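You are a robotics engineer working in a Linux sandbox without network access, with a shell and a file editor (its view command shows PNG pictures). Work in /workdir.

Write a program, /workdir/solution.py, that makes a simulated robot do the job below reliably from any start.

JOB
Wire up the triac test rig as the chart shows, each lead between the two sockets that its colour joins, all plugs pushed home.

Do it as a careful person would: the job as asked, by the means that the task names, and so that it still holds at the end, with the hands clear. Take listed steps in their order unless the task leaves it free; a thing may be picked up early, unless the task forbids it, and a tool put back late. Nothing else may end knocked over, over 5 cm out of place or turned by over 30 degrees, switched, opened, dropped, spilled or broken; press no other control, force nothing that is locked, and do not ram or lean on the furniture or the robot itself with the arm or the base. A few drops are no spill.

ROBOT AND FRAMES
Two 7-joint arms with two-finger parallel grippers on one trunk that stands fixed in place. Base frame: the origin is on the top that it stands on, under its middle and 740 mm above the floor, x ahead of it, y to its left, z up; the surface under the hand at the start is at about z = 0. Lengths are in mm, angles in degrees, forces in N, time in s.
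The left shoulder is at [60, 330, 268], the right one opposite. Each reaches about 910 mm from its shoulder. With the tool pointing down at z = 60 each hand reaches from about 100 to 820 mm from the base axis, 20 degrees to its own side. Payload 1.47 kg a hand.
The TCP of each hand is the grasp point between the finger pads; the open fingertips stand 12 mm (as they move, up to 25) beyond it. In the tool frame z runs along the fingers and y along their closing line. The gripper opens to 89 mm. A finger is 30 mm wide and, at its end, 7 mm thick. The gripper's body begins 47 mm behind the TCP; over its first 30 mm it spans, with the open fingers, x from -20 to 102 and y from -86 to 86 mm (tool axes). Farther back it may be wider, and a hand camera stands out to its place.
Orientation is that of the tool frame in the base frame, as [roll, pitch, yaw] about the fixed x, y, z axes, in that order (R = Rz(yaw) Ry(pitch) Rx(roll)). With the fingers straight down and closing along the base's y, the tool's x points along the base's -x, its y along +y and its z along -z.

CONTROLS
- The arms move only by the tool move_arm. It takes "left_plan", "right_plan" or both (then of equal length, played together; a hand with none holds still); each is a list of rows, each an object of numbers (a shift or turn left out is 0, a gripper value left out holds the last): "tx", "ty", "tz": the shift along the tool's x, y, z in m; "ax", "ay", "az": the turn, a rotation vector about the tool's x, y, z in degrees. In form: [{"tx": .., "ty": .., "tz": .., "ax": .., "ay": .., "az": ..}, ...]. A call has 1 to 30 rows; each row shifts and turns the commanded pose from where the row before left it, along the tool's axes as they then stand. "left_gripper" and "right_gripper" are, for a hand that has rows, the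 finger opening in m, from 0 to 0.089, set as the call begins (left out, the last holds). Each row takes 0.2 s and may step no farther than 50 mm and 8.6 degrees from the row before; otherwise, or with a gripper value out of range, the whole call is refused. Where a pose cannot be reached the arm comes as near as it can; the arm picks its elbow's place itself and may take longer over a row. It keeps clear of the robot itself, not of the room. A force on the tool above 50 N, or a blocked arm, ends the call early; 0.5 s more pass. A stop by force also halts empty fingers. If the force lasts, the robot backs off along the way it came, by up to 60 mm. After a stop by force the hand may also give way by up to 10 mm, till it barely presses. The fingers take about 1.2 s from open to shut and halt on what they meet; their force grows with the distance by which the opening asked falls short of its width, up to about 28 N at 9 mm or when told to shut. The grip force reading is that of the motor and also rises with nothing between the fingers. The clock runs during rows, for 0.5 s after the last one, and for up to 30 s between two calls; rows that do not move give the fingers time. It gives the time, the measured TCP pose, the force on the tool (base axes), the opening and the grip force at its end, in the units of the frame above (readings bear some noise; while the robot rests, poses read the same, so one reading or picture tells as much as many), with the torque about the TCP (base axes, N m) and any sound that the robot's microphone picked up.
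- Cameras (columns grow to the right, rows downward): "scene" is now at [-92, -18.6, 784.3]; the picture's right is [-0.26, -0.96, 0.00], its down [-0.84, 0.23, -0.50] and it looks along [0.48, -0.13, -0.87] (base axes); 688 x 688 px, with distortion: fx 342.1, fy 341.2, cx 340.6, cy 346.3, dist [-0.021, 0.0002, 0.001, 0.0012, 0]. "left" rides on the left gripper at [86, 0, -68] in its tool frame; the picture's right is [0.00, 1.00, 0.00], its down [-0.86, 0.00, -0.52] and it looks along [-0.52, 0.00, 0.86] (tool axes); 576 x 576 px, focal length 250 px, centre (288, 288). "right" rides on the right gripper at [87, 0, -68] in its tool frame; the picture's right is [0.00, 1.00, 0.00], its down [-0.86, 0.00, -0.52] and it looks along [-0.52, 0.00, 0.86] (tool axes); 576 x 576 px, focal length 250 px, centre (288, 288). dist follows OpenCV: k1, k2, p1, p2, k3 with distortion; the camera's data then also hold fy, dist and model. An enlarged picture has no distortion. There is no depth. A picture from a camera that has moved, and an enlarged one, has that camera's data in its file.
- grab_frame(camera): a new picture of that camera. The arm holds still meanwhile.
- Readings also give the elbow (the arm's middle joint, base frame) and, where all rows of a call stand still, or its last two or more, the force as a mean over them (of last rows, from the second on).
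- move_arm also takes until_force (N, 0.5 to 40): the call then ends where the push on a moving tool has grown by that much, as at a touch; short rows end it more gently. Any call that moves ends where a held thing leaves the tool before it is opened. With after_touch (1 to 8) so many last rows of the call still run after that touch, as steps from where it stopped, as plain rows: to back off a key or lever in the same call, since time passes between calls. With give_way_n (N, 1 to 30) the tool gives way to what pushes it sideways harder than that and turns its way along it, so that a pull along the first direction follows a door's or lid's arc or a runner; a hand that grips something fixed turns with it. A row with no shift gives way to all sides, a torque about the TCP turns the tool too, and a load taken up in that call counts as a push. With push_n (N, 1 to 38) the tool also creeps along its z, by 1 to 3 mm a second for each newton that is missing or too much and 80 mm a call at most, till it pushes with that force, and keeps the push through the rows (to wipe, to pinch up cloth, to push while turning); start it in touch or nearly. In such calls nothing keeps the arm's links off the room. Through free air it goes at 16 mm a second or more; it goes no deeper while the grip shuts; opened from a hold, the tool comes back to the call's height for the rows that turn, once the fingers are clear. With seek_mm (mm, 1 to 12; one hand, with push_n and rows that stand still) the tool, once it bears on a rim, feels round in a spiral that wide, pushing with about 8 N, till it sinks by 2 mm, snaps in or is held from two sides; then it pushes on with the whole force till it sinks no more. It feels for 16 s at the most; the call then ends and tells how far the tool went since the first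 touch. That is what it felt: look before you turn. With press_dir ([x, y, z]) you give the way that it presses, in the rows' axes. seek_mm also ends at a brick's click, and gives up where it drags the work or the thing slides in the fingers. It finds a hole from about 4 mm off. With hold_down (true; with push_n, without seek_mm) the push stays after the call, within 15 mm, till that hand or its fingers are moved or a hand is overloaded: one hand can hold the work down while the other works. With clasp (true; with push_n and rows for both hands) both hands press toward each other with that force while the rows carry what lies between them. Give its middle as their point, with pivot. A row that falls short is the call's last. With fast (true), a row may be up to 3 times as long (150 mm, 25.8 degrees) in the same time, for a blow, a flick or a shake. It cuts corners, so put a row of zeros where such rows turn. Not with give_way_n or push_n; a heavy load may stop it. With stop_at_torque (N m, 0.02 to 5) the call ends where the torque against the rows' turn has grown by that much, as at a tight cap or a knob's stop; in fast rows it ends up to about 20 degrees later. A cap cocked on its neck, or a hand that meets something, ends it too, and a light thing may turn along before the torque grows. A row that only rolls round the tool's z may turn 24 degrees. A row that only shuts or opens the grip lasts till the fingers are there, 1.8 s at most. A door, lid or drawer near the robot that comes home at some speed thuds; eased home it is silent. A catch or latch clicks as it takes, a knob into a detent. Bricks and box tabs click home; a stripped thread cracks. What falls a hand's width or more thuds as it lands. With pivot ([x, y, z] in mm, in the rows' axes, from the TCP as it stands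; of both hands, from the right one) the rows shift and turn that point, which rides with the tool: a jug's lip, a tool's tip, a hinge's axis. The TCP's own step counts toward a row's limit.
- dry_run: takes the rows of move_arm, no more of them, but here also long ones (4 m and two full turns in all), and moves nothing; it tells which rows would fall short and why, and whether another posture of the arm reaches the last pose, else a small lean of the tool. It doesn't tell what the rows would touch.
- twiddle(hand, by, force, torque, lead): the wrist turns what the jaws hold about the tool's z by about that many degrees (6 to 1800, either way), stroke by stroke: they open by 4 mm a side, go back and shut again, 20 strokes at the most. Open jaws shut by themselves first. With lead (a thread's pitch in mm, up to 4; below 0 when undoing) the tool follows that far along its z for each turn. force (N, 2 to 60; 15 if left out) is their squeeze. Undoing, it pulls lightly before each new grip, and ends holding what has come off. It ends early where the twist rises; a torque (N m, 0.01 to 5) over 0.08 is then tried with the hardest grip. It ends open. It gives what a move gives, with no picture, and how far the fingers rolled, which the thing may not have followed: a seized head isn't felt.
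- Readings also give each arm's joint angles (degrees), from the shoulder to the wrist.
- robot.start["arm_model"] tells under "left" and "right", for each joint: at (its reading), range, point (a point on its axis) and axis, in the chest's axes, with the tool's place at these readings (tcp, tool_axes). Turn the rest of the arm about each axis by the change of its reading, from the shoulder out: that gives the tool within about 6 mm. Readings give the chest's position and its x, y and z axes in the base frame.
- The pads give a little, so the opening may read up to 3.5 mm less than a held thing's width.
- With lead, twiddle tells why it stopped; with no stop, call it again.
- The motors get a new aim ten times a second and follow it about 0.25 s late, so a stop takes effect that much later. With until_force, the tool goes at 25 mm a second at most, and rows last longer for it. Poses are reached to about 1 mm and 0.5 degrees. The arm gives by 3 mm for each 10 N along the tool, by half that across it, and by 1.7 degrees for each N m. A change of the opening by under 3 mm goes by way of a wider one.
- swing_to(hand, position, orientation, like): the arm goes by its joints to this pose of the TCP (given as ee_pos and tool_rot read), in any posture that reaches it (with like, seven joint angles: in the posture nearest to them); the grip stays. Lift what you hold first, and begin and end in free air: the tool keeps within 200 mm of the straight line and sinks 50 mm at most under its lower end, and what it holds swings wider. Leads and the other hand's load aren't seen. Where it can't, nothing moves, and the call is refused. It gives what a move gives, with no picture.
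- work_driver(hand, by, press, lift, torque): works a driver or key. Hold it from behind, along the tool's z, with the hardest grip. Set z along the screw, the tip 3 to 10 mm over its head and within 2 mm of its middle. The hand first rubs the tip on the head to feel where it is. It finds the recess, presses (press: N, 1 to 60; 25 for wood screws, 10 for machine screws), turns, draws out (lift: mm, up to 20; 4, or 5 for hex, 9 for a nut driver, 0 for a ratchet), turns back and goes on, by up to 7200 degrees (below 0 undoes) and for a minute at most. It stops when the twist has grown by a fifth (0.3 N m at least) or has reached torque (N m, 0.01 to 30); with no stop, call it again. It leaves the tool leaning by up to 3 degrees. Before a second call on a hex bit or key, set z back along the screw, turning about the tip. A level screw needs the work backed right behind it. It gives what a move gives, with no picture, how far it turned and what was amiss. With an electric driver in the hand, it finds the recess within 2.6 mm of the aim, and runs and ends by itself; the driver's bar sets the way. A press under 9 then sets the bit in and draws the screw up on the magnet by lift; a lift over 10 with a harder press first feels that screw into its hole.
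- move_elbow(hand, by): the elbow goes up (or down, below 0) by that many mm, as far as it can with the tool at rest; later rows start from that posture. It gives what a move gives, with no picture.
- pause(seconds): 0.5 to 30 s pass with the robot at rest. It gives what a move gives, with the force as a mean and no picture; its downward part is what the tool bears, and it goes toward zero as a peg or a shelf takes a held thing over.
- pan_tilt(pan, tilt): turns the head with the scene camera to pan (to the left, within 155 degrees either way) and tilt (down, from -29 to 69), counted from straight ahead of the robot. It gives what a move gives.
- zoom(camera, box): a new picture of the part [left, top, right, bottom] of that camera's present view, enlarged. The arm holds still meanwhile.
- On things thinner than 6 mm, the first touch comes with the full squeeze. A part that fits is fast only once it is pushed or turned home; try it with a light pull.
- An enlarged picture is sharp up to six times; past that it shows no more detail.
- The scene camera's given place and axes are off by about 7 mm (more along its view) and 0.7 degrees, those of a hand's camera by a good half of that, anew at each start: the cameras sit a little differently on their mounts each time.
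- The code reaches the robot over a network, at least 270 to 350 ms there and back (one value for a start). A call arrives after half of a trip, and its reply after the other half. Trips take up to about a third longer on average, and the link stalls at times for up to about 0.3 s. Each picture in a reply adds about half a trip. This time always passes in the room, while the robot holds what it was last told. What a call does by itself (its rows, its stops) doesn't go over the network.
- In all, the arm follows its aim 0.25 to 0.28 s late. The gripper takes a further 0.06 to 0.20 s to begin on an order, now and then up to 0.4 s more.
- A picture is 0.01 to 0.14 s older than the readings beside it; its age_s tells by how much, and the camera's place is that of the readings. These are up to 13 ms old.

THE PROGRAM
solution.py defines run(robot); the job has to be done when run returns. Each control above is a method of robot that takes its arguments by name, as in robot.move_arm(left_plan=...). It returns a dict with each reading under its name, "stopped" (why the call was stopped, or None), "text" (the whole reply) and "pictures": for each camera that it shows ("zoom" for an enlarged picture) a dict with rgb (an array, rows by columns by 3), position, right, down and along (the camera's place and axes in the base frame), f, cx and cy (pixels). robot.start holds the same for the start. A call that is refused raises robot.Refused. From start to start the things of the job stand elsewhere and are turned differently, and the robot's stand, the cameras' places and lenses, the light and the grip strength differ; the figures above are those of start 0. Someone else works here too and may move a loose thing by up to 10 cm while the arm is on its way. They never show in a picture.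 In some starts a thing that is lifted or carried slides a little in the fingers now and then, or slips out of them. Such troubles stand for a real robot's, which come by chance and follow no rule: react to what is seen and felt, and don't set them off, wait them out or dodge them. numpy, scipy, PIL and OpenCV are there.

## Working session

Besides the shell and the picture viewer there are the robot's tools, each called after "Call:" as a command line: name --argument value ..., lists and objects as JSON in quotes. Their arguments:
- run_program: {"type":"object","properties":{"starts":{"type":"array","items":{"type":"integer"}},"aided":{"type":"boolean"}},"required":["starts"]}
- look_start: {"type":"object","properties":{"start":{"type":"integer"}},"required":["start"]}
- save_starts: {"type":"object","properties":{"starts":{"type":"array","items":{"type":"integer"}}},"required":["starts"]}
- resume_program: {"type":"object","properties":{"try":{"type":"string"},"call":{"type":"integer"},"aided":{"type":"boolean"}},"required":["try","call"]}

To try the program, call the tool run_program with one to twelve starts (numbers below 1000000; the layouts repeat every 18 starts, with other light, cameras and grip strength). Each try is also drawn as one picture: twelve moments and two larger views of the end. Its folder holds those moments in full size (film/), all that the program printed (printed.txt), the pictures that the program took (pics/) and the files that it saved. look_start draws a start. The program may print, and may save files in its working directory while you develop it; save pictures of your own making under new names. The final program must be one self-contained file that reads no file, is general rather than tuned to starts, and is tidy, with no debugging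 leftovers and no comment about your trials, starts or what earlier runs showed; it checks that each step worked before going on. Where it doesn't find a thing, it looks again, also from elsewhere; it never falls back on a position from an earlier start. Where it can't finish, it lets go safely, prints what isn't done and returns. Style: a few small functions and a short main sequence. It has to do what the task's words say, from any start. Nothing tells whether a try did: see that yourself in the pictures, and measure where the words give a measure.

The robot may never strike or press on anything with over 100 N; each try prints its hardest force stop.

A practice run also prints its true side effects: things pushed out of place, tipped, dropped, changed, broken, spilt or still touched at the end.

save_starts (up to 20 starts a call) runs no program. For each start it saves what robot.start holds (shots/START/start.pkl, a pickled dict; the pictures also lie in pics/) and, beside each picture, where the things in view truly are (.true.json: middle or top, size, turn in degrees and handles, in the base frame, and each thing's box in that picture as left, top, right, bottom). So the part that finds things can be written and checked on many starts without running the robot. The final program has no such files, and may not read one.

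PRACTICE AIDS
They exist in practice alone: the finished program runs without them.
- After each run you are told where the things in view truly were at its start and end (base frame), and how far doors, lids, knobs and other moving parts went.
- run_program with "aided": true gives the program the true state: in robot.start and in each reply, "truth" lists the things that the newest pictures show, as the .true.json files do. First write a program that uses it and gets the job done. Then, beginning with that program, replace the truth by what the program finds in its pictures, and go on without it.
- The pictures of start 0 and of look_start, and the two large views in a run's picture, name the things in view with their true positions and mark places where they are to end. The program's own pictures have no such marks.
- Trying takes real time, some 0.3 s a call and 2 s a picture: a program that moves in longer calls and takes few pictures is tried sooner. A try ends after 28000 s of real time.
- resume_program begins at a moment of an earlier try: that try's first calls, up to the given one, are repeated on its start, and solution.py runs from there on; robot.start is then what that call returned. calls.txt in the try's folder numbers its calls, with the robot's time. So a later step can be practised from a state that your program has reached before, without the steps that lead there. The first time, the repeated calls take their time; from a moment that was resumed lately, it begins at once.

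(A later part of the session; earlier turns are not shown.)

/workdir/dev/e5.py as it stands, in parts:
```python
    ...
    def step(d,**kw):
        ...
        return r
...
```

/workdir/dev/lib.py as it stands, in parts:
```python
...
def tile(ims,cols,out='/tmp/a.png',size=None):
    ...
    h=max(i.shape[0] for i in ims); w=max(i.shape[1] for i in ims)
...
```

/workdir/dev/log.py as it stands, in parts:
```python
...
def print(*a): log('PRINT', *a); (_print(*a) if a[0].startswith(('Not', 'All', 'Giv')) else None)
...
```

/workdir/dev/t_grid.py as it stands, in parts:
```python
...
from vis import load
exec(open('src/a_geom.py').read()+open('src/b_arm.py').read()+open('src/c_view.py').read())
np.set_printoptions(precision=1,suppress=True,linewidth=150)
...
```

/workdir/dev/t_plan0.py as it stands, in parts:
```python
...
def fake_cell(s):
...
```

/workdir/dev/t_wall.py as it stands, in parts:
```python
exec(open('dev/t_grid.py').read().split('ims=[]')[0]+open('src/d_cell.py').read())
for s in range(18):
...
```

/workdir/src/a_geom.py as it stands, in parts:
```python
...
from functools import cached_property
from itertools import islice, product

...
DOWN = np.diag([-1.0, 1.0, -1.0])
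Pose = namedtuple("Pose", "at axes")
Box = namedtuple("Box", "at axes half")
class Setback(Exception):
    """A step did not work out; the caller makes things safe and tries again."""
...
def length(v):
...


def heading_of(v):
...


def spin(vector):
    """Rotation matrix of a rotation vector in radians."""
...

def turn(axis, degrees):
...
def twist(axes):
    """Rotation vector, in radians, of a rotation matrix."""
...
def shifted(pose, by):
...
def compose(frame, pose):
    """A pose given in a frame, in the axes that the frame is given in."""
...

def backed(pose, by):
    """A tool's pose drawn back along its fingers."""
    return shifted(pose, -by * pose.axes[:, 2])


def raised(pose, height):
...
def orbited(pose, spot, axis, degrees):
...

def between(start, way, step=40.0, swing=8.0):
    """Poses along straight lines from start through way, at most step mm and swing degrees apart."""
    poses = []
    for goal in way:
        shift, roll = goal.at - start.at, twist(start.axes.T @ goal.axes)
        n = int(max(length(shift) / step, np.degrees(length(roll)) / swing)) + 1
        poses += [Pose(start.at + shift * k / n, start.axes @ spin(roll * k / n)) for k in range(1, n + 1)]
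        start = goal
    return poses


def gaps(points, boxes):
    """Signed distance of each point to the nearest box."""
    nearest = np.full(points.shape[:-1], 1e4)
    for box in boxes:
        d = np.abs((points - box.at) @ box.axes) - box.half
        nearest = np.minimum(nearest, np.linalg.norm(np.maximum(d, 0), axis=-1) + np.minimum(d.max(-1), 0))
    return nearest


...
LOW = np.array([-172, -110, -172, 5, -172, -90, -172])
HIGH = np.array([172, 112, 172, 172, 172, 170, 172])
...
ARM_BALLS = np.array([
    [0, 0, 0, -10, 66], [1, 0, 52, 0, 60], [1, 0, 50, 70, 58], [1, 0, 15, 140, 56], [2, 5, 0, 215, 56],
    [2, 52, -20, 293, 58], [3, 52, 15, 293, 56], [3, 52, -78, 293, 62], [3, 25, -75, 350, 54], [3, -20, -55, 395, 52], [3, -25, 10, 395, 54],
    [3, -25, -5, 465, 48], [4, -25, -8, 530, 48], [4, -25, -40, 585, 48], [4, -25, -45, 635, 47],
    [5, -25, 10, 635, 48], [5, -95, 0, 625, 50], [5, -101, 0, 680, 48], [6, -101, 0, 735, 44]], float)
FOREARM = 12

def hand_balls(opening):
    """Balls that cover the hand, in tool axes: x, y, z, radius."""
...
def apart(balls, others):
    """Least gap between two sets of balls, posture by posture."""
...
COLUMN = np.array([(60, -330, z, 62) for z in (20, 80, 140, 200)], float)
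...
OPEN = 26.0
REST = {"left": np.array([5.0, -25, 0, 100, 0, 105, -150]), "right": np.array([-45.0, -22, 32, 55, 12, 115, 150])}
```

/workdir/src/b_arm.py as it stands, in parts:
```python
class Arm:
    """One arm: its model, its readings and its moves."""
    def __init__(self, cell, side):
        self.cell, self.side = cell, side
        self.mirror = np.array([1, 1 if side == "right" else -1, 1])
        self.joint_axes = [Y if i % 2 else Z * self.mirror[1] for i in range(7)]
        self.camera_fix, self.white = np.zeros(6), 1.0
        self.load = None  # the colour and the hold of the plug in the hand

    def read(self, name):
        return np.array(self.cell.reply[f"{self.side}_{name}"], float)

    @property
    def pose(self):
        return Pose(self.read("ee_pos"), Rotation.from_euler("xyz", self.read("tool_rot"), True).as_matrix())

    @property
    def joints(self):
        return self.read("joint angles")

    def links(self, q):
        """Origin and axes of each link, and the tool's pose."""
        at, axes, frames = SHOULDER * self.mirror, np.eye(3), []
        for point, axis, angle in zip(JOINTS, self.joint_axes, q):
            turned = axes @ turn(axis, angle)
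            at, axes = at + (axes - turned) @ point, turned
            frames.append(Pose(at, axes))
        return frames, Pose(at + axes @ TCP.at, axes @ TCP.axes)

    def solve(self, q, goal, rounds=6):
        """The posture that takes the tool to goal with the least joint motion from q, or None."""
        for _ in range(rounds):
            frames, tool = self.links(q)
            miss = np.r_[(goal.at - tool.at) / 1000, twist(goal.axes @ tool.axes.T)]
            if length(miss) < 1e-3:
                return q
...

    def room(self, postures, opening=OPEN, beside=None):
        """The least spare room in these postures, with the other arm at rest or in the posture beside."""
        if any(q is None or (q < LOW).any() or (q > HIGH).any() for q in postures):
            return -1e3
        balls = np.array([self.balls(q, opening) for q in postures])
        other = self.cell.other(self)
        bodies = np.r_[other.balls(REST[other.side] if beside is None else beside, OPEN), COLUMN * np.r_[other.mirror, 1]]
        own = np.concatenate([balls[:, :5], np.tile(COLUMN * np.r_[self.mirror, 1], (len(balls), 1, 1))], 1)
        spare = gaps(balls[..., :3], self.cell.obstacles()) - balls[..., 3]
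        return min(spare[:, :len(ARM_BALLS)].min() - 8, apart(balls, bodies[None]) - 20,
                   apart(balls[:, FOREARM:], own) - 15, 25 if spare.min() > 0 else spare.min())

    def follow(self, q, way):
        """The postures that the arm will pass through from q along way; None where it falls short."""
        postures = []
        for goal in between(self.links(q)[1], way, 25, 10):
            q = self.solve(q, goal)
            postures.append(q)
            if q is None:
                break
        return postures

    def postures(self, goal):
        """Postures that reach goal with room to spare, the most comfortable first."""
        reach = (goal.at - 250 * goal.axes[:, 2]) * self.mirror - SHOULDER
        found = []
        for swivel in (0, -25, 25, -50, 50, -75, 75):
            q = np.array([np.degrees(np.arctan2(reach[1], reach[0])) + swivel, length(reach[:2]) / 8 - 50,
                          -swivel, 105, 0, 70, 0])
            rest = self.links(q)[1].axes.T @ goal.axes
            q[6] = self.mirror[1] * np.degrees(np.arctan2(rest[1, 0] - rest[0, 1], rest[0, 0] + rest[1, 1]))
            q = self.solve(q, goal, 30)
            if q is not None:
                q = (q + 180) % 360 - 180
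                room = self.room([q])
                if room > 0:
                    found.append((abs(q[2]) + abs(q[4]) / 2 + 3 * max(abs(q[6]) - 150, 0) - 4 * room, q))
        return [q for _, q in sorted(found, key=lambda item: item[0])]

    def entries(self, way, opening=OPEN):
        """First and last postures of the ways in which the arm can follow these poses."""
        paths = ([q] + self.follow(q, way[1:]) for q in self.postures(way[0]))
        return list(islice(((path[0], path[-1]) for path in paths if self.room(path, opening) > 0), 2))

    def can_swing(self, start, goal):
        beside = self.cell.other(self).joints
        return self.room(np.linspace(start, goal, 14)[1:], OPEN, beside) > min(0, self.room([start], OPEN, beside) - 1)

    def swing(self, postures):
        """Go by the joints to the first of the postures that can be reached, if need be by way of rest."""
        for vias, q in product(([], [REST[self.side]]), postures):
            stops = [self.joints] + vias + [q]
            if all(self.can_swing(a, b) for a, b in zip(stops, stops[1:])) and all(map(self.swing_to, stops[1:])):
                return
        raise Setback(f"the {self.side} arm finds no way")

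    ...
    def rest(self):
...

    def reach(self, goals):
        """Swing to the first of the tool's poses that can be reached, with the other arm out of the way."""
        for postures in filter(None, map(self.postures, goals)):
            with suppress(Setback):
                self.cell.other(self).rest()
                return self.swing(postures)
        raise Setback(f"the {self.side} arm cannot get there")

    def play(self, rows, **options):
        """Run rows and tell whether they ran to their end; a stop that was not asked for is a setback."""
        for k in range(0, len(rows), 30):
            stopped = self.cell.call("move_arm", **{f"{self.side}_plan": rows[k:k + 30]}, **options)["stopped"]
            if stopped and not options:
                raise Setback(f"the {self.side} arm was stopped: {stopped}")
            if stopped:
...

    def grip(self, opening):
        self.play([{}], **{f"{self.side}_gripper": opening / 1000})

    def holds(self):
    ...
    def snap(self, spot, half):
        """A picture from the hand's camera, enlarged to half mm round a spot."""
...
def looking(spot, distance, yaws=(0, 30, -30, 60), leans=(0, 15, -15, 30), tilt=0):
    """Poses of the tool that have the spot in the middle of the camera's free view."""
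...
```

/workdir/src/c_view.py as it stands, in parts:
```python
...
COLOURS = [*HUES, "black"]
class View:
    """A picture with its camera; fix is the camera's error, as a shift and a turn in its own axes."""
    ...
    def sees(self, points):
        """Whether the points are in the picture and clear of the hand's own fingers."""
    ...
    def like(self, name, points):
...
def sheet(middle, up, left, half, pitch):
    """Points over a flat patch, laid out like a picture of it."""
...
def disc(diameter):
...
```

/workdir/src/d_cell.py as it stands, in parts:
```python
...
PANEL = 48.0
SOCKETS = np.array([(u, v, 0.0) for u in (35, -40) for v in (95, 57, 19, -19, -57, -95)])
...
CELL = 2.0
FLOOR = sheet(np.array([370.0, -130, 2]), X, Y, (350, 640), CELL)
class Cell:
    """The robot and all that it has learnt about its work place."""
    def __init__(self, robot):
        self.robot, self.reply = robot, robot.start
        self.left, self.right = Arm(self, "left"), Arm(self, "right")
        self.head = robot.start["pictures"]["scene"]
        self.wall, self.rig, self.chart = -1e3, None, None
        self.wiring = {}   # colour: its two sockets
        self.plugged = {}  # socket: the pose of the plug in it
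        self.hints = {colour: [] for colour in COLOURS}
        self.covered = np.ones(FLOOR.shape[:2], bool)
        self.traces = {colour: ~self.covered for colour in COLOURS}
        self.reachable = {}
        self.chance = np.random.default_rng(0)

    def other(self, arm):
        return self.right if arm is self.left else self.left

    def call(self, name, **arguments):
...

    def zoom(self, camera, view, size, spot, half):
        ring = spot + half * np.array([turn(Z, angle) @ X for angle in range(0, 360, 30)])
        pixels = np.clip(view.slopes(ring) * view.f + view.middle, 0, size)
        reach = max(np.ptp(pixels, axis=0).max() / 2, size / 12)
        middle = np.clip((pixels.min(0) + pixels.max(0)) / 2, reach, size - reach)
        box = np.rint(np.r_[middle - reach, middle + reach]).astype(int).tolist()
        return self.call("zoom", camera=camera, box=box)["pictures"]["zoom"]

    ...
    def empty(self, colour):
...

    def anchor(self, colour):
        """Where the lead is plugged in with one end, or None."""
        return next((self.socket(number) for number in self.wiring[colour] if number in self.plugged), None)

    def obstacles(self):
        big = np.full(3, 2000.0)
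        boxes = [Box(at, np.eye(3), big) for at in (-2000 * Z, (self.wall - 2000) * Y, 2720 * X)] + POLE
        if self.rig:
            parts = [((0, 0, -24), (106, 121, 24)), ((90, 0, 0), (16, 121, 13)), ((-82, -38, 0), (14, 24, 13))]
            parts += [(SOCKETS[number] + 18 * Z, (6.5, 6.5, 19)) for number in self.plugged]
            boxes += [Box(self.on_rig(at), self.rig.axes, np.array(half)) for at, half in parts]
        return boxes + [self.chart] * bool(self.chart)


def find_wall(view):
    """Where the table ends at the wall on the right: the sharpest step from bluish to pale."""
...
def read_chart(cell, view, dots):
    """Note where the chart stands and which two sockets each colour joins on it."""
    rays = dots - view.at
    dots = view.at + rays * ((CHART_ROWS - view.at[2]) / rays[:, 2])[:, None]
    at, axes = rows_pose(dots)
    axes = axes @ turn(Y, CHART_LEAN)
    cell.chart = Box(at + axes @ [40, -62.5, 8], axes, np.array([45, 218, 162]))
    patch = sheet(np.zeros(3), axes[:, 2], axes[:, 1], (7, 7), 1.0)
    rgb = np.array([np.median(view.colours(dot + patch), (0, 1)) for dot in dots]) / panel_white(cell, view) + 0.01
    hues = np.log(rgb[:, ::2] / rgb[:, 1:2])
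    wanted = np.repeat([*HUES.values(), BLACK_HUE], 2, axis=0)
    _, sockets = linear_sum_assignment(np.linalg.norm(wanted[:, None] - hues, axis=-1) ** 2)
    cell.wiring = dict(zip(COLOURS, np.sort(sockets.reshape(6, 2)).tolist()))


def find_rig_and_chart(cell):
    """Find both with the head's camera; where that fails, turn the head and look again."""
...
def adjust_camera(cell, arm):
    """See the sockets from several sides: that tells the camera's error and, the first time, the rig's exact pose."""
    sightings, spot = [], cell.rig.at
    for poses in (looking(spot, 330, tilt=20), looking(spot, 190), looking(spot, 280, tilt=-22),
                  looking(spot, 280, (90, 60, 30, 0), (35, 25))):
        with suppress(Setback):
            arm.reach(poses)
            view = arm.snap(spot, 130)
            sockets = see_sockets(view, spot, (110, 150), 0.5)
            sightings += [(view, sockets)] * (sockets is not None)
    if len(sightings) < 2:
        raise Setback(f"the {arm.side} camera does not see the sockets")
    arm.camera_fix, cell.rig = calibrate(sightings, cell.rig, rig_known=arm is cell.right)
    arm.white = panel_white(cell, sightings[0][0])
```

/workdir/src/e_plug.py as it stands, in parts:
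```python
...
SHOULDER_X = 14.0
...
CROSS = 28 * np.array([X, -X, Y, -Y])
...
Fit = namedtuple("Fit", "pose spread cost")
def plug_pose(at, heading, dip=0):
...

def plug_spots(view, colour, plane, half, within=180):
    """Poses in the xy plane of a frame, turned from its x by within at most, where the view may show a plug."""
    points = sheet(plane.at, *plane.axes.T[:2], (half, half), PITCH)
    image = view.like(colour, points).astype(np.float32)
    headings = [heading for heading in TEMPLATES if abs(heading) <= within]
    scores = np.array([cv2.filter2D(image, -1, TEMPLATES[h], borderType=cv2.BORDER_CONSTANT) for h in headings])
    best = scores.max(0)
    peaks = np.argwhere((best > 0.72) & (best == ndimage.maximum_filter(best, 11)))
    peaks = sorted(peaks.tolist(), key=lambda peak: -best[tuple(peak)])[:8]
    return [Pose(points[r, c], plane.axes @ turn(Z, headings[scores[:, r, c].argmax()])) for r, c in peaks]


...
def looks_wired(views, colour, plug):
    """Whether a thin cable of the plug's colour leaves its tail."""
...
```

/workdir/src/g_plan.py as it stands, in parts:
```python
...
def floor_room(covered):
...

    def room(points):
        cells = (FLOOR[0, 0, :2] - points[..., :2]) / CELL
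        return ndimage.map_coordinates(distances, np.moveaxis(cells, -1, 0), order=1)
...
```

```bash
cd /workdir; python - <<'E'
import re
a=open('src/a_geom.py').read()
i=a.index('def between('); j=a.index('def gaps(')
a=a[:i]+'''def in_step(ways, step, swing=8.0):
    """Fill in ways of equally many poses with straight lines, in equally many steps of at most step mm."""
    paths = [way[:1] for way in ways]
    for goals in list(zip(*ways))[1:]:
        moves = [(goal.at - path[-1].at, twist(path[-1].axes.T @ goal.axes)) for path, goal in zip(paths, goals)]
        n = int(max(max(length(shift) / step, np.degrees(length(roll)) / swing) for shift, roll in moves)) + 1
        for path, (shift, roll) in zip(paths, moves):
            at, axes = path[-1]
            path += [Pose(at + shift * k / n, axes @ spin(roll * k / n)) for k in range(1, n + 1)]
    return paths


def rows_along(path):
    """The rows of move_arm that lead from each pose to the next."""
    steps = [np.r_[(b.at - a.at) @ a.axes / 1000, np.degrees(twist(a.axes.T @ b.axes))] for a, b in zip(path, path[1:])]
    return [dict(zip(("tx", "ty", "tz", "ax", "ay", "az"), step.tolist())) for step in steps]


'''+a[j:]
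a=a.replace('''def backed(pose, by):''','''def inverse(pose):
    return Pose(-pose.at @ pose.axes, pose.axes.T)


def backed(pose, by):''')
a=a.replace("from itertools import islice, product","from itertools import product")
a=a.replace('''    [2, 52, -20, 293, 58], [3, 52, 15, 293, 56], [3, 52, -78, 293, 62], [3, 25, -75, 350, 54], [3, -20, -55, 395, 52], [3, -25, 10, 395, 54],
    [3, -25, -5, 465, 48], [4, -25, -8, 530, 48], [4, -25, -40, 585, 48], [4, -25, -45, 635, 47],
    [5, -25, 10, 635, 48], [5, -95, 0, 625, 50], [5, -101, 0, 680, 48], [6, -101, 0, 735, 44]], float)''','''    [2, 52, -20, 293, 58], [3, 52, 15, 293, 56], [3, 52, -78, 293, 62], [3, 25, -75, 350, 54],
    [3, -20, -55, 395, 52], [3, -25, 10, 395, 54], [3, -25, -5, 465, 48], [4, -25, -8, 530, 48],
    [4, -25, -40, 585, 48], [4, -25, -45, 635, 47], [5, -25, 10, 635, 48], [5, -95, 0, 625, 50],
    [5, -101, 0, 680, 48], [6, -101, 0, 735, 44]], float)''')
open('src/a_geom.py','w').write(a)

b=open('src/b_arm.py').read()
b=b.replace('''        self.load = None  # the colour and the hold of the plug in the hand
''','''        self.outward = 75 if side == "left" else 285  # the heading toward the arm's own side of the rig
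        self.hold = None    # the tool's pose in the frame of the plug that it holds
        self.ready = False  # whether that hold will do for plugging in
''')
b=b.replace('''    @property
    def joints(self):
        return self.read("joint angles")
''','''    @property
    def joints(self):
        return self.read("joint angles")

    @property
    def other(self):
        return self.cell.right if self is self.cell.left else self.cell.left

    @property
    def plug(self):
        return compose(self.pose, inverse(self.hold))

    def carrying(self, *plugs):
        """The tool's poses that put the held plug in these poses."""
        return [compose(plug, self.hold) for plug in plugs]
''')
i=b.index('    def room('); j=b.index('    def postures(')
b=b[:i]+'''    def room(self, postures, opening=OPEN, beside=None):
        """The least spare room in these postures, with the other arm as it stands or in the postures beside."""
        if any(q is None or (q < LOW).any() or (q > HIGH).any() for q in postures + (beside or [])):
            return -1e3
        other = self.other
        balls = np.array([self.balls(q, opening) for q in postures])
        bodies = np.array([np.r_[other.balls(q, OPEN), COLUMN * np.r_[other.mirror, 1]] for q in beside or [other.joints]])
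        own = np.concatenate([balls[:, :5], np.tile(COLUMN * np.r_[self.mirror, 1], (len(balls), 1, 1))], 1)
        spare = gaps(balls[..., :3], self.cell.obstacles()) - balls[..., 3]
        return min(spare[:, :len(ARM_BALLS)].min() - 8, apart(balls, bodies) - 20,
                   apart(balls[:, FOREARM:], own) - 15, 25 if spare.min() > 0 else spare.min())

    def follow(self, q, path):
        """The postures that the arm will pass through from q along a path; None from where it falls short."""
        postures = []
        for goal in path:
            q = None if q is None else self.solve(q, goal)
            postures.append(q)
        return postures

'''+b[j:]
i=b.index('    def entries('); j=b.index('    def swing(')
b=b[:i]+'''    def entries(self, way, opening=OPEN):
        """The postures at the first of these poses from which the arm can go on through the others."""
        path, = in_step([way], 25)
        return (q for q in self.postures(way[0]) if self.room(self.follow(q, path), opening) > 0)

    def can_swing(self, start, goal):
        return self.room(list(np.linspace(start, goal, 14)[1:])) > min(0, self.room([start]) - 1)

'''+b[j:]
i=b.index('    def reach('); j=b.index('    def grip(')
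b=b[:i]+'''    def reach(self, goals):
        """Swing to the first of the tool's poses that can be reached."""
        for postures in filter(None, map(self.postures, goals)):
            with suppress(Setback):
                return self.swing(postures)
        raise Setback(f"the {self.side} arm cannot get there")

    def play(self, rows, **options):
        return self.cell.play({self: rows}, **options)

    def move(self, *way, **options):
        return self.cell.move({self: list(way)}, **options)

'''+b[j:]
open('src/b_arm.py','w').write(b)

d=open('src/d_cell.py').read()
d=d.replace('''        self.left, self.right = Arm(self, "left"), Arm(self, "right")
''','''        self.arms = self.left, self.right = Arm(self, "left"), Arm(self, "right")
''')
d=d.replace('''        self.wiring = {}   # colour: its two sockets
        self.plugged = {}  # socket: the pose of the plug in it
''','''        self.wiring = {}   # colour: its two sockets, the left one first
        self.plugged = {}  # socket: the heading, on the rig, of the plug in it
''')
d=d.replace('''        self.traces = {colour: ~self.covered for colour in COLOURS}
        self.reachable = {}
        self.chance = np.random.default_rng(0)

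    def other(self, arm):
        return self.right if arm is self.left else self.left
''','''        self.chance = np.random.default_rng(0)
''')
d=d.replace('''    def zoom(self, camera''','''    def play(self, plans, **options):
        """Run each arm's rows and tell whether they ran to their end; a stop that was not asked for is a setback."""
        for k in range(0, max(map(len, plans.values())), 30):
            part = {f"{arm.side}_plan": rows[k:k + 30] for arm, rows in plans.items()}
            stopped = self.call("move_arm", **part, **options)["stopped"]
            if stopped and not options:
                raise Setback(stopped)
            if stopped:
                return False
        return True

    def move(self, ways, step=36.0, **options):
        """Move the tools together along straight lines, easing into the last poses."""
        paths = in_step([[arm.pose] + way for arm, way in ways.items()], step)
        ends = in_step([path[-2:] for path in paths], step / 2.5, 4)
        return self.play({arm: rows_along(path[:-2] + end) + [{}] for arm, path, end in zip(ways, paths, ends)}, **options)

    def can_move(self, ways, opening=OPEN):
        paths = in_step([[arm.pose] + way for arm, way in ways.items()], 25)
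        postures = {arm: arm.follow(arm.joints, path[1:]) for arm, path in zip(ways, paths)}
        return all(arm.room(postures[arm], opening, postures.get(arm.other)) > 0 for arm in ways)

    def zoom(self, camera''')
i=d.index('    def anchor('); j=d.index('    def obstacles(')
d=d[:i]+d[j:]
d=d.replace('''    cell.wiring = dict(zip(COLOURS, np.sort(sockets.reshape(6, 2)).tolist()))''','''    for colour, pair in zip(COLOURS, sockets.reshape(6, 2).tolist()):
        cell.wiring[colour] = sorted(pair, key=lambda number: -SOCKETS[number, 1])''')
d=d.replace('''    sightings, spot = [], cell.rig.at
''','''    sightings, spot = [], cell.rig.at
    arm.other.rest()
''')
open('src/d_cell.py','w').write(d)
E
cat > src/f_look.py <<'E'


# ---------------------------------------------------------------- looking for plugs that lie about

Lying = namedtuple("Lying", "pose views crowding")
SIGHT = 190.0


def stations(cell):
    """Places to look at that together cover the table within reach."""
    x, y, _ = cell.rig.at
    side = max(cell.wall + 130, y - 260)
    places = [(280, side), (480, side), (180, cell.wall + 150), (x - 160, y), (260, y + 250), (260, 240),
              (460, y + 260), (x, y), (480, 240), (140, 100), (x + 150, y), (330, 380)]
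    return [np.array([*place, 0.0]) for place in places]


def note_floor(cell, views):
    """Keep where the views show bare table."""
    seen = np.any([view.sees(FLOOR) for view in views], 0)
    cell.covered[seen] = np.all([view.like("table", FLOOR) < 0.4 for view in views], 0)[seen]


def bareness(view, plug):
    """How much bare table the view shows round what may be a plug."""
    return view.like("table", sheet(plug.at, *plug.axes.T[:2], (30, 24), 3)).mean()


def glance(cell, spot):
    """Look down at a place with the nearer hand and note what may be plugs there. Gives the arm and its view."""
    for arm in cell.arms[::1 if spot[1] > min(cell.rig.at[1] - 30, -200) else -1]:
        with suppress(Setback):
            arm.other.rest()
            arm.reach(looking(spot, 330))
            view = arm.snap(spot, SIGHT)
            note_floor(cell, [view])
            for colour in filter(cell.empty, COLOURS):
                spots = plug_spots(view, colour, plug_pose([*spot[:2], 6], 0), SIGHT + 60)
                hints = [(bareness(view, plug) * looks_wired([view], colour, plug), plug) for plug in spots]
                hints += [hint for hint in cell.hints[colour] if not view.sees(hint[1].at + CROSS).all()]
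                cell.hints[colour] = sorted(hints, key=lambda hint: -hint[0])
            return arm, view
    raise Setback("no hand can look there")


def settle(cell, colour, views, plug):
    """The lying plug that fits the views near a pose, taken as flat unless it clearly is not; or None."""
    outline = Outline(views, colour, plug)
    fit = outline.fit(plug, "xyzdh")
    at, axes = fit.pose
    flat = outline.fit(plug_pose([*at[:2], 6 + PANEL * (at[2] > PANEL - 10)], heading_of(axes[:, 0])), "xyh")
    fit = flat if flat.cost < fit.cost + 7 * len(views) else fit
    at, axes = fit.pose
    if min(outline.match(fit)) < 0.72 or gaps(at, cell.obstacles()) < 0 or not looks_wired(views, colour, fit.pose):
        return None
    beside = sheet(at, *axes.T[:2], (14, 18), 1.0)[:, np.r_[:8, 29:36]]
    crowding = np.mean(np.min([np.max([view.like(c, beside) for c in COLOURS], 0) for view in views], 0))
    return Lying(fit.pose, views, crowding)


def inspect(cell, colour, spot):
    """The loose plugs of a colour near a place, measured from two sides, the freest first."""
    arm, first = glance(cell, spot)
    hints = [plug for _, plug in cell.hints[colour] if first.sees(plug.at + CROSS).all()]
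    if not hints:
        return []
    at, axes = min(hints, key=lambda plug: length(plug.at - spot))
    away = -np.sign(axes[:, 1] @ (at - cell.rig.at))
    arm.reach(orbited(shifted(arm.pose, (at - spot) * [1, 1, 0]), at, axis, angle * away)
              for axis in axes.T[:2] for angle in (22, -22, 14, -14))
    views = [first, arm.snap(at, SIGHT - 40)]
    note_floor(cell, views)
    plugs = []
    for hint in hints:
        if views[1].sees(hint.at + CROSS).all():
            plug = settle(cell, colour, views, rough_plug(views, colour, hint, range(0, -95, -3), "xyzh"))
            if plug and all(length(plug.pose.at - other.pose.at) > 9 for other in plugs):
                plugs.append(plug)
    return sorted(plugs, key=lambda plug: plug.crowding)


def search(cell, colour):
    """The loose plugs of a colour, find by find: from where they were last seen, then from everywhere."""
    tried = []
    while True:
        likely = [plug.at * [1, 1, 0] for merit, plug in cell.hints[colour] if merit > 0.3]
        doubtful = [plug.at * [1, 1, 0] for _, plug in cell.hints[colour]]
        places = [at for at in likely + stations(cell) + doubtful if all(length(at - old) > 70 for old in tried)]
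        if not places:
            return
        tried.append(places[0])
        with suppress(Setback):
            yield inspect(cell, colour, places[0])
E
cat > src/g_pick.py <<'E'


# ---------------------------------------------------------------- picking a lead up

Pick = namedtuple("Pick", "plug hold opening posture")
LUMP = 18.0
CLEAR, HIGH_UP = 365.0, 480.0  # heights of one plug at which the other clears the table, and all that stands on it


def steep_hold(lean, flip, skew, lift):
    """The tool's pose in a lying plug's frame, leaning toward the cable, with the pads lift above the plug's bed."""
    axes = turn(Z, skew) @ turn(Y, -lean) @ turn(Z, 180 + flip) @ DOWN
    tips = np.array([0, 0, lift - 6 + 15 * abs(np.sin(np.radians(lean)))])
    return Pose(tips - 25.5 * axes[:, 2], axes)


def lumps_but(cell, plug):
    """A function that tells how far points are from what covers the table, leaving out cables and this plug."""
    covered = cell.covered & (gaps(FLOOR, [Box(plug.at * [1, 1, 0], plug.axes, np.array([22, 10, 30]))]) > 0)
    lumps = cv2.morphologyEx(covered.astype(np.uint8), cv2.MORPH_OPEN, disc(5))
    distances = cv2.distanceTransform(1 - lumps, cv2.DIST_L2, 5) * CELL
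    return lambda points: ndimage.map_coordinates(distances, ((FLOOR[0, 0] - points)[:, :2] / CELL).T, order=1)


def hand_room(tool, opening, boxes, lumps=None):
    """The hand's least gap to boxes and lumps."""
    balls = hand_balls(opening)
    at = tool.at + balls[:, :3] @ tool.axes.T
    room = gaps(at, boxes)
    if lumps:
        room = np.minimum(room, np.hypot(lumps(at), np.maximum(at[:, 2] - LUMP, 0)))
    return (room - balls[:, 3]).min()


def approach(grasp):
    return [shifted(backed(grasp, 90), 70 * Z), backed(grasp, 90), grasp]


def hoisting(cell, tool):
    """Straight up till the lead hangs free, then higher and toward the middle."""
    inward = (meeting_place(cell) - tool.at) * [0.3, 0.3, 0]
    return [raised(tool, max(CLEAR + 20, tool.at[2])), raised(shifted(tool, inward), HIGH_UP + 20)]


def plan_pick(cell, arm, plugs):
    """The first way for this arm to take one of the plugs and hoist the lead, or None."""
    boxes, lumps = cell.obstacles(), [lumps_but(cell, plug.pose) for plug in plugs]
    for skew, lean, k, flip in product((0, 20, -20, 35, -35), (0, 25, -20, 45, 58), range(len(plugs)), (0, 180)):
        hold = steep_hold(lean, flip, skew, 4.5 if plugs[k].crowding > 0.02 else 2.0)
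        grasp, opening = compose(plugs[k].pose, hold), OPEN + 0.4 * abs(skew)
        if hand_room(grasp, opening, boxes, lumps[k]) > 0:
            for q in arm.entries(approach(grasp) + hoisting(cell, grasp), opening):
                return Pick(plugs[k], hold, opening, q)
    return None


def take(cell, arm, colour, pick):
    """Check from close by that the plug still lies there, and grip it."""
    arm.grip(pick.opening)
    arm.swing([pick.posture])
    arm.move(backed(compose(pick.plug.pose, pick.hold), 90))
    plug = settle(cell, colour, pick.plug.views + [arm.snap(pick.plug.pose.at, 50)], pick.plug.pose)
    if not plug:
        raise Setback("the plug is no longer where it was seen")
    grasp = compose(plug.pose, pick.hold)
    arm.move(backed(grasp, 22))
    if not arm.move(grasp, until_force=5):
        arm.move(backed(arm.pose, 1.5))
    if length(arm.pose.at - grasp.at) > 7:
        raise Setback("the fingers met something on their way to the plug")
    arm.grip(0)
    if not arm.holds():
        raise Setback("the fingers closed on nothing")
    arm.hold, arm.ready = pick.hold, False


def pick_up(cell, colour):
    """Find the lead and take it by one of its plugs."""
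    for plugs in filter(None, search(cell, colour)):
        for arm in cell.arms[::1 if plugs[0].pose.at[1] > -200 else -1]:
            arm.other.rest()
            pick = plan_pick(cell, arm, plugs)
            if pick:
                return take(cell, arm, colour, pick)
    raise Setback("no plug is to be seen that a hand can take")
E
git rm -q --cached src/g_plan.py 2>/dev/null; rm src/g_plan.py src/h_act.py
cat > src/h_catch.py <<'E'


# ---------------------------------------------------------------- passing the lead from hand to hand

# A plug that lies on the table cannot be held so that it can be plugged in; one that hangs from the other hand can.
UPRIGHT_AXES = turn(Y, -53) @ turn(Z, 180) @ DOWN
UPRIGHT = Pose(np.array([11.0, 0, 7]) - UPRIGHT_AXES @ [15, 0, 25.5], UPRIGHT_AXES)
WIDE = 36.0


def meeting_place(cell):
    """Where the lead's free plug is to hang."""
    return np.array([390, cell.rig.at[1] + 50, 175])


def on_own_side(arm, spot, out, up, lean=0):
    """The held plug's pose, out from a spot toward the arm's side and up, pointing that way; the tool leans out."""
    dip = np.degrees(np.arcsin(arm.hold.axes[0, 2])) + lean
    return plug_pose(spot + turn(Z, arm.outward) @ [out, 0, up], arm.outward, dip)


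def hanger(cell, arm):
    """The held plug's pose in which the other plug hangs at the meeting place."""
    return on_own_side(arm, meeting_place(cell), 58, 294 - 52 * arm.hold.axes[0, 2])


def hang(cell, arm):
    """Hoist the lead, slowly while it may be caught somewhere, and bring it to the meeting place."""
    goal, = arm.carrying(hanger(cell, arm))
    if length(goal.at - arm.pose.at) < 15:
        return
    arm.other.rest()
    clear, high = hoisting(cell, arm.pose)
    if not arm.move(clear, until_force=20):
        raise Setback("the lead is caught")
    arm.move(high)
    arm.reach([goal])


def facing(spot, heading, back):
    """The tool's pose, some way back from holding a plug that hangs at a spot."""
    return backed(compose(plug_pose(spot, heading, 90), UPRIGHT), back)


def look_from(cell, arm, spot, headings, back, half):
    for heading in headings:
        goal = facing(spot, arm.outward + heading, back)
        if cell.can_move({arm: [goal]}, WIDE):
            arm.move(goal)
            return arm.snap(spot, half)
    raise Setback("the hand cannot get round the hanging plug")


def fit_hanging(views, colour, plug, rolls=(0,)):
    """The fit of a hanging plug near a pose, and how well it matches each view."""
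    outline = Outline(views, colour, plug, 5)
    fits = [outline.fit(Pose(plug.at, plug.axes @ turn(X, roll)), "xyzrdh") for roll in rolls]
    fit = min(fits, key=lambda fit: fit.cost)
    return fit.pose, outline.match(fit)


def see_hanging(cell, arm, colour):
    """The pose of the hanging plug, and the three views that tell it."""
    spot = meeting_place(cell)
    arm.reach([facing(spot, arm.outward, 160)])
    views = [arm.snap(spot, 115)]
    hints = plug_spots(views[0], colour, plug_pose(spot, arm.outward, 90), 110, 40, 0.55)[:3]
    if not hints:
        raise Setback("no plug is seen hanging")
    views.append(look_from(cell, arm, hints[0].at, (32, 22, 14), 130, 85))
    plugs = [rough_plug(views, colour, hint, range(-90, 90, 3), "xyzdh") for hint in hints]
    plug = max(plugs, key=lambda plug: min(Outline(views, colour, plug).match(Fit(plug, 0, 0))))
    views.append(look_from(cell, arm, plug.at, (-32, -22, -14), 90, 50))
    return fit_hanging(views, colour, plug, (0, 30, -30))[0], views


def catch(cell, arm, colour):
    """Take the plug that hangs from the other hand, square on two of its sides."""
    hang(cell, arm.other)
    arm.grip(WIDE)
    plug, views = see_hanging(cell, arm, colour)
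    sides = [Pose(plug.at, plug.axes @ turn(X, roll)) for roll in range(0, 360, 90)]
    for plug in sorted(sides, key=lambda side: -side.axes[:, 2] @ turn(Z, arm.outward) @ X)[:2]:
        grasp = compose(plug, UPRIGHT)
        way = [facing(plug.at, arm.outward, 90), backed(grasp, 80)]
        if cell.can_move({arm: way + [grasp]}, WIDE):
            break
    else:
        raise Setback("the plug hangs turned out of the hand's reach")
    arm.move(*way)
    plug, shares = fit_hanging(views + [arm.snap(plug.at, 45)], colour, plug)
    if sorted(shares)[1] < 0.7 or shares[-1] < 0.55 or plug.axes[2, 0] > -0.85:
        raise Setback("the plug is not seen to hang still")
    grasp = compose(plug, UPRIGHT)
    arm.move(backed(grasp, 25), grasp, step=20)
    arm.grip(0)
    if not arm.holds() or not 10.5 < arm.read("opening") < 13:
        raise Setback("the plug does not sit square in the fingers")
    arm.hold, arm.ready = UPRIGHT, True


def let_go(arm, opening=WIDE):
    arm.grip(opening)
    arm.hold, arm.ready = None, False


def hand_over(cell, arm):
    """With both plugs held: let this arm's plug down while the other goes up, and leave it hanging."""
    spot, other = meeting_place(cell), arm.other
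    for out, lean in product((0, 25), (37, 20, 50)):
        ways = {arm: arm.carrying(on_own_side(arm, spot, 130 + out, 150, lean), on_own_side(arm, spot, 70 + out, 65 + out, lean)),
                other: other.carrying(on_own_side(other, spot, 70, 130, 15), hanger(cell, other))}
        if cell.can_move(ways):
            cell.move(ways, step=25)
            let_go(arm)
            return arm.move(backed(arm.pose, 90), step=20)
    raise Setback("the hands find no way to change places")


# ---------------------------------------------------------------- plugging in

HEADINGS = {"left": (90, 80, 100, 170, 180, 160, 70), "right": (280, 270, 290, 260, 300, 340, 250)}


def in_socket(cell, number, heading, above=0):
    return compose(cell.rig, plug_pose(SOCKETS[number] + (SHOULDER_X + above) * Z, heading, 90))


def leaving(tool):
    return [backed(tool, 40), shifted(backed(tool, 90), 80 * Z)]


def go_over_socket(cell, arm, number, fall):
    """Bring the plug over its socket from the side that the lead's slack is to fall to; the other hand keeps near."""
    other, socket = arm.other, cell.socket(number)
    for heading in HEADINGS[arm.side]:
        home = in_socket(cell, number, heading)
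        high = plug_pose(socket + 60 * fall + 135 * Z, (heading + arm.outward) / 2, 65)
        ways = {arm: arm.carrying(high, shifted(home, 25 * fall + 65 * Z), shifted(home, 26 * Z))}
        if other.hold:
            ways[other] = other.carrying(*[on_own_side(other, socket + 60 * fall, 190, up, 20) for up in (170, 150, 130)])
        end, = arm.carrying(home)
        trial = {hand: way + way[-1:] * 3 for hand, way in ways.items()} | {arm: ways[arm] + [end] + leaving(end)}
        if cell.can_move(trial, OPEN - 2):
            cell.move(ways, step=25)
            return heading
    raise Setback("the hand finds no way to the socket")


def push_home(cell, arm, home):
    """Lower the pin into the socket, feeling round if it meets the rim, and push; tells whether it snapped home."""
    down = (-Z @ home.axes).tolist()
    arm.move(shifted(home, 21 * Z))
    arm.move(shifted(home, -2 * Z), step=4, until_force=3)
    heard = cell.reply["text"]
    if arm.pose.at[2] - home.at[2] > 12:
        arm.play([{}] * 2, push_n=9, seek_mm=6, press_dir=down)
        heard += cell.reply["text"]
    for _ in range(3):
        if "snap" in heard or not arm.holds() or arm.pose.at[2] - home.at[2] > 12:
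            break
        arm.play([{}] * 8, push_n=22, give_way_n=2, press_dir=down)
        heard = cell.reply["text"]
    return "snap" in heard


def draw_out(arm):
    arm.move(shifted(arm.pose, 26 * Z), step=4, give_way_n=2, until_force=30)


def plug_in(cell, arm, colour):
    numbers = cell.wiring[colour]
    number = numbers[cell.arms.index(arm)]
    fall = cell.rig.axes[:, 0] * (1 if min(numbers) < 6 else -1)
    arm.ready = False
    heading = go_over_socket(cell, arm, number, fall)
    home, = arm.carrying(in_socket(cell, number, heading))
    if not push_home(cell, arm, home):
        draw_out(arm)
        arm.move(shifted(home, 90 * Z))
        raise Setback("the plug does not go home")
    cell.plugged[number] = heading
    let_go(arm, OPEN - 2)
    arm.move(*leaving(arm.pose), step=20)
    arm.rest()


def unplug(cell, arm, number):
    """Take a plug out again, so that the lead's other end can be taken anew."""
    other = arm.other
    if other.hold:
        other.move(*other.carrying(on_own_side(other, cell.socket(number), 190, 130, 20)), step=25)
    else:
        other.rest()
    grasp = compose(in_socket(cell, number, cell.plugged[number]), UPRIGHT)
    way = leaving(grasp)[::-1] + [grasp]
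    arm.grip(OPEN - 2)
    arm.swing(list(arm.entries(way, OPEN - 2)))
    arm.move(*way[:2])
    arm.move(grasp, until_force=5)
    arm.grip(0)
    if not arm.holds():
        raise Setback("the plug is not in its socket")
    draw_out(arm)
    if arm.pose.at[2] - grasp.at[2] < 18 or not arm.holds():
        raise Setback("the plug does not come out")
    del cell.plugged[number]
    arm.hold, arm.ready = UPRIGHT, True
    arm.move(shifted(grasp, 90 * Z))
E
python - <<'E'
e=open('/workdir/src/e_plug.py').read()
e=e.replace("def plug_spots(view, colour, plane, half, within=180):","def plug_spots(view, colour, plane, half, within=180, least=0.72):").replace("(best > 0.72)","(best > least)")
open('/workdir/src/e_plug.py','w').write(e)
E
cat > src/i_main.py <<'E'


# ---------------------------------------------------------------- the job

def survey(cell):
    """Learn where the wall, the rig, the chart and the leads are, and adjust the hands' cameras."""
    first = cell.robot.start["pictures"]["right"]
    cell.wall = find_wall(View(first)) + 10
    cell.call("move_arm", left_plan=[{}], right_plan=[{}], left_gripper=OPEN / 1000, right_gripper=OPEN / 1000)
    cell.left.rest()
    cell.right.rest()
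    find_rig_and_chart(cell)
    adjust_camera(cell, cell.left)
    for spot in stations(cell)[3:6]:
        glance(cell, spot)
    adjust_camera(cell, cell.right)
    cell.wall = find_wall(View(first, cell.right.camera_fix)) + 4
    glance(cell, stations(cell)[0])


def advance(cell, colour):
    """Take the step that is next for a lead, going by which of its ends are held and which are plugged in."""
    holding = [arm for arm in cell.arms[::-1] if arm.hold]
    unready = [arm for arm in holding if not arm.ready]
    plugged = [end for end in zip(cell.arms, cell.wiring[colour]) if end[1] in cell.plugged]
    if plugged and holding == unready:
        unplug(cell, *plugged[0])
    elif not holding:
        pick_up(cell, colour)
    elif len(holding + plugged) == 1:
        catch(cell, holding[0].other, colour)
    elif unready:
        hand_over(cell, unready[0])
    else:
        plug_in(cell, holding[0], colour)


def recover(cell):
    """After a setback: note what the hands still hold, and take an empty hand up and away."""
    for arm in cell.arms:
        if not (arm.hold and arm.holds()):
            with suppress(Setback):
                let_go(arm, OPEN)
                if arm.pose.at[2] < 250:
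                    arm.move(*leaving(arm.pose), step=20)


def wire_lead(cell, colour):
    setbacks = 0
    while cell.empty(colour) and setbacks < 6:
        try:
            advance(cell, colour)
        except Setback as why:
            print(f"{colour} lead: {why}")
            setbacks += 1
            recover(cell)


def run(robot):
    cell = Cell(robot)
    try:
        survey(cell)
        for colour in ("red", "yellow", "blue", "green", "black", "purple"):
            wire_lead(cell, colour)
            if cell.empty(colour):
                break
    except Setback as why:
        print(f"Giving up: {why}")
    undone = [colour for colour in COLOURS if not cell.wiring or cell.empty(colour)]
    print(f"Not done: the {', '.join(undone)} lead." if undone else "All leads are plugged in.")
E
cat > dev/t_kin.py <<'E'
# kinematic dry run of the whole job with a fake robot
exec(open('/workdir/dev/t_plan0.py').read().split("if __name__")[0])
rng=np.random.default_rng(int(sys.argv[2]) if len(sys.argv)>2 else 0)
def setq(c,arm,q):
    p=arm.links(q)[1]; s=arm.side
    c.reply={**c.reply,s+'_joint angles':q,s+'_ee_pos':p.at,s+'_tool_rot':Rotation.from_matrix(p.axes).as_euler('xyz',True)}
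STAT={}
def call(c,name,**k):
    c.reply={**c.reply,'stopped':None,'text':'snap'}
    if name=='swing_to': setq(c,getattr(c,k['hand']),np.array(k['like'])); STAT['t']+=3
    if name=='move_arm':
        n=max(len(k.get(a.side+'_plan',[])) for a in c.arms); STAT['t']+=.2*n+.9
        for i in range(n):
            for a in c.arms:
                rows=k.get(a.side+'_plan')
                if not rows or not rows[i]: continue
                r=list(rows[i].values()); g=compose(a.pose,Pose(np.array(r[:3])*1000,spin(np.radians(r[3:])))); q=a.solve(a.joints,g,12)
                if q is None or (q<LOW-3).any() or (q>HIGH+3).any(): print('   !! short',STAT['step'],a.side,a.joints.round()); raise Setback('short')
                setq(c,a,q); rm=a.room([q],20)
                if rm<-4 and STAT.get('said')!=STAT['step']: STAT['said']=STAT['step']; print('   !! room %.0f'%rm,STAT['step'],a.side,a.pose.at.round(),q.round())
            ends=[a.plug for a in c.arms if a.hold]+[in_socket(c,m,0) for m in c.wiring[STAT['colour']] if m in c.plugged]
            if len(ends)==2:
                d=length(ends[0].at-45*ends[0].axes[:,0]-ends[1].at+45*ends[1].axes[:,0]); STAT['d'][STAT['step']]=max(STAT['d'].get(STAT['step'],0),round(d))
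        for a in c.arms:
            if a.side+'_gripper' in k: g=k[a.side+'_gripper']*1000; c.reply[a.side+'_opening']=max(g,12); c.reply[a.side+'_gripper_force']=28*(g==0)
    return c.reply
Cell.call=call
Arm.snap=lambda *a: None
def take(cell,arm,colour,pick):
    arm.swing([pick.posture]); g=compose(pick.plug.pose,pick.hold); arm.move(backed(g,90),g); arm.hold,arm.ready=pick.hold,False; arm.grip(0)
    z=pick.hold.axes; print('  ',colour,arm.side[0],pick.plug.pose.at[:2].round(),'lean %.0f'%np.degrees(np.arcsin(z[0,2])),'flip'*int(z[0,0]<0),'open',pick.opening,end=' ')
HP=[None]
def plug_spots_(*a):
    c=STAT['c']; at=meeting_place(c)+rng.normal(0,[14,14,5]); p=plug_pose(at,rng.uniform(0,360),90); HP[0]=Pose(at,spin(np.radians(rng.normal(0,5,3)))@p.axes); return [HP[0]]
def wrap(n):
    f=globals()[n]
    def g(*a,**k): STAT['step']=n; return f(*a,**k)
    globals()[n]=g
for n in('catch','hand_over','plug_in','unplug','pick_up'): wrap(n)
real=(plug_spots,rough_plug,Outline)
class FO:
    def __init__(s,*a): pass
    def match(s,f): return [1]
fit_hanging=lambda v,c,p,rolls=0:(p,[1,1,1,1])
for s in eval(sys.argv[1]):
    plug_spots,rough_plug,Outline=real
    c,V=fake_cell(s); STAT.update(t=0,d={},c=c); print(s)
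    for a in c.arms: setq(c,a,REST[a.side])
    P={}
    for side,spot,cols in(('right',np.array([280,-380,6.]),("red","yellow","purple")),('left',np.array([280,120,6.]),("black","blue","green"))):
        vs=[V[side+'z0'],V[side+'z1']]; note_floor(c,vs)
        for col in cols:
            ps=[settle(c,col,vs,rough_plug(vs,col,h,range(0,-95,-3),'xyzh')) for h in plug_spots(vs[0],col,plug_pose(spot,0),260) if vs[1].sees(h.at+CROSS).all()]
            P[col]=sorted(filter(None,ps),key=lambda p:p.crowding)
    plug_spots,rough_plug,Outline=plug_spots_,(lambda v,c,h,*a:h),FO
    search=lambda c,col:[P[col]]
    for col in ("red", "yellow", "blue", "green", "black", "purple"):
        STAT['colour']=col
        if not P[col]: print('  ',col,'not in the stored views'); c.plugged.update({m:0 for m in c.wiring[col]}); continue
        wire_lead(c,col); print([c.plugged.get(m) for m in c.wiring[col]],flush=True)
        for a in c.arms: a.hold=None; setq(c,a,REST[a.side])
    print('   t',round(STAT['t']),STAT['d'])
E
(timeout 550 python dev/t_kin.py "[0,3,9]" > /tmp/a.txt 2>&1 &  timeout 550 python dev/t_kin.py "[15,4,14]" > /tmp/b.txt 2>&1; wait); cat /tmp/a.txt /tmp/b.txt
```

```text
0
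   red r [ 199. -314.] lean 25 flip open 26.0 [90, 280]
   yellow r [ 261. -430.] lean 25  open 26.0 [90, 280]
   blue l [209.  19.] lean 0  open 26.0 [90, 280]
   green l [313.  49.] lean 0  open 26.0 [90, 280]
   black not in the stored views
   purple r [ 256. -476.] lean 25  open 26.0 purple lead: the hand finds no way to the socket
purple lead: the hand finds no way to the socket
purple lead: the hand finds no way to the socket
purple lead: the hand finds no way to the socket
purple lead: the hand finds no way to the socket
purple lead: the hand finds no way to the socket
[None, 280]
   t 698 {'hand_over': 223, 'plug_in': 236, 'unplug': 226}
3
   red r [ 368. -306.] lean 25 flip open 26.0 red lead: the hands find no way to change places
red lead: the hands find no way to change places
red lead: the hands find no way to change places
red lead: the hands find no way to change places
red lead: the hands find no way to change places
red lead: the hands find no way to change places
[None, None]
   yellow r [ 294. -362.] lean 25  open 26.0 yellow lead: the hands find no way to change places
yellow lead: the hands find no way to change places
yellow lead: the hands find no way to change places
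yellow lead: the hands find no way to change places
yellow lead: the hands find no way to change places
yellow lead: the hands find no way to change places
[None, None]
   blue l [211. 182.] lean 25  open 26.0 [90, 280]
   green l [169.   7.] lean 0  open 26.0 [90, 280]
   !! room -1000 pick_up left [199. 228.  32.] [ -20.  -24.   45.  172.   45.   55. -168.]
   black l [190. 222.] lean 25  open 26.0 [90, 280]
   purple r [ 220. -396.] lean 25  open 26.0 purple lead: the hands find no way to change places
purple lead: the hands find no way to change places
purple lead: the hands find no way to change places
purple lead: the hands find no way to change places
purple lead: the hands find no way to change places
purple lead: the hands find no way to change places
[None, None]
   t 353 {'hand_over': 214, 'plug_in': 239}
9
   red r [ 162. -364.] lean 58  open 26.0 [90, 280]
   yellow r [ 247. -451.] lean 25  open 26.0 [90, 280]
   blue not in the stored views
   green l [282.  -4.] lean 0  open 26.0 green lead: the left arm cannot get there
green lead: the left arm cannot get there
green lead: the left arm cannot get there
   !! short catch left [  55.   28.   -1.   31.    0.  121. -118.]
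green lead: short
   !! short catch left [  55.   28.   -1.   31.    0.  121. -118.]
green lead: short
   !! short catch left [  55.   28.   -1.   31.    0.  121. -118.]
green lead: short
[None, None]
   black l [198. 114.] lean 0  open 26.0 black lead: the left arm cannot get there
black lead: the left arm cannot get there
black lead: the left arm cannot get there
black lead: the left arm cannot get there
   !! short catch left [  56.   23.   -2.   38.    1.  118. -133.]
black lead: short
   !! short catch left [  56.   23.   -2.   38.    1.  118. -133.]
black lead: short
[None, None]
   purple not in the stored views
   t 238 {'hand_over': 218, 'plug_in': 239}
15
   red r [ 190. -391.] lean 20  open 40.0 red lead: the hands find no way to change places
red lead: the hands find no way to change places
red lead: the hands find no way to change places
red lead: the hands find no way to change places
red lead: the hands find no way to change places
red lead: the hands find no way to change places
[None, None]
   yellow r [ 171. -497.] lean 45  open 26.0 yellow lead: the hands find no way to change places
yellow lead: the hands find no way to change places
yellow lead: the hands find no way to change places
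yellow lead: the hands find no way to change places
yellow lead: the hands find no way to change places
yellow lead: the hands find no way to change places
[None, None]
   blue l [218.  19.] lean 0  open 26.0 blue lead: the left arm cannot get there
blue lead: the left arm cannot get there
   !! short catch left [  61.   27.   -2.   32.    1.  121. -127.]
blue lead: short
   !! short catch left [  61.   27.   -2.   32.    1.  121. -127.]
blue lead: short
   !! short catch left [  61.   27.   -2.   32.    1.  121. -127.]
blue lead: short
   !! short catch left [  61.   27.   -2.   32.    1.  121. -127.]
blue lead: short
[None, None]
   green not in the stored views
   black l [327.  87.] lean 0  open 26.0 black lead: the left arm cannot get there
black lead: the left arm cannot get there
   !! short catch left [  51.   29.    7.   29.   -4.  122. -132.]
black lead: short
   !! short catch left [  51.   29.    7.   29.   -4.  122. -132.]
black lead: short
   !! short catch left [  51.   29.    7.   29.   -4.  122. -132.]
black lead: short
   !! short catch left [  51.   29.    7.   29.   -4.  122. -132.]
black lead: short
[None, None]
   purple not in the stored views
   t 132 {}
4
   red r [ 203. -300.] lean 25  open 26.0 [90, 280]
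   yellow r [ 258. -397.] lean 25  open 26.0 [90, 280]
   blue l [166.  -2.] lean -20 flip open 26.0 blue lead: the left arm cannot get there
blue lead: the left arm cannot get there
blue lead: the left arm cannot get there
blue lead: the left arm cannot get there
   !! short catch left [ 67.  27.  -9.  34.  -7. 116.  73.]
blue lead: short
   !! short catch left [ 67.  27.  -9.  34.  -7. 116.  73.]
blue lead: short
[None, None]
   green l [258.  17.] lean 0  open 26.0 green lead: the left arm cannot get there
green lead: the left arm cannot get there
green lead: the left arm cannot get there
   !! short catch left [  56.   23.   -1.   39.    0.  118. -123.]
green lead: short
   !! short catch left [  56.   23.   -1.   39.    0.  118. -123.]
green lead: short
   !! short catch left [  56.   23.   -1.   39.    0.  118. -123.]
green lead: short
[None, None]
   black l [256. 140.] lean 0  open 26.0 black lead: the left arm cannot get there
black lead: the left arm cannot get there
black lead: the left arm cannot get there
black lead: the left arm cannot get there
   !! short catch left [  51.   30.    7.   27.   -4.  123. -116.]
black lead: short
   !! short catch left [  51.   30.    7.   27.   -4.  123. -116.]
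black lead: short
[None, None]
   purple r [ 194. -476.] lean 25  open 26.0 [90, 280]
   t 358 {'hand_over': 222, 'plug_in': 232}
14
   red r [ 347. -259.] lean 0  open 26.0 red lead: the hands find no way to change places
red lead: the hands find no way to change places
red lead: the hands find no way to change places
red lead: the hands find no way to change places
red lead: the hands find no way to change places
red lead: the hands find no way to change places
[None, None]
   yellow r [ 205. -378.] lean 25  open 26.0 yellow lead: the hands find no way to change places
yellow lead: the hands find no way to change places
yellow lead: the hands find no way to change places
yellow lead: the hands find no way to change places
yellow lead: the hands find no way to change places
yellow lead: the hands find no way to change places
[None, None]
   blue l [161.  26.] lean -20 flip open 26.0 [90, 280]
   green l [265.  54.] lean 0  open 26.0 [90, 280]
   black l [201. 219.] lean 25  open 26.0 [90, 280]
   purple r [ 217. -424.] lean 23  open 34.0 [70, 280]
   t 405 {'hand_over': 219, 'plug_in': 231}
```

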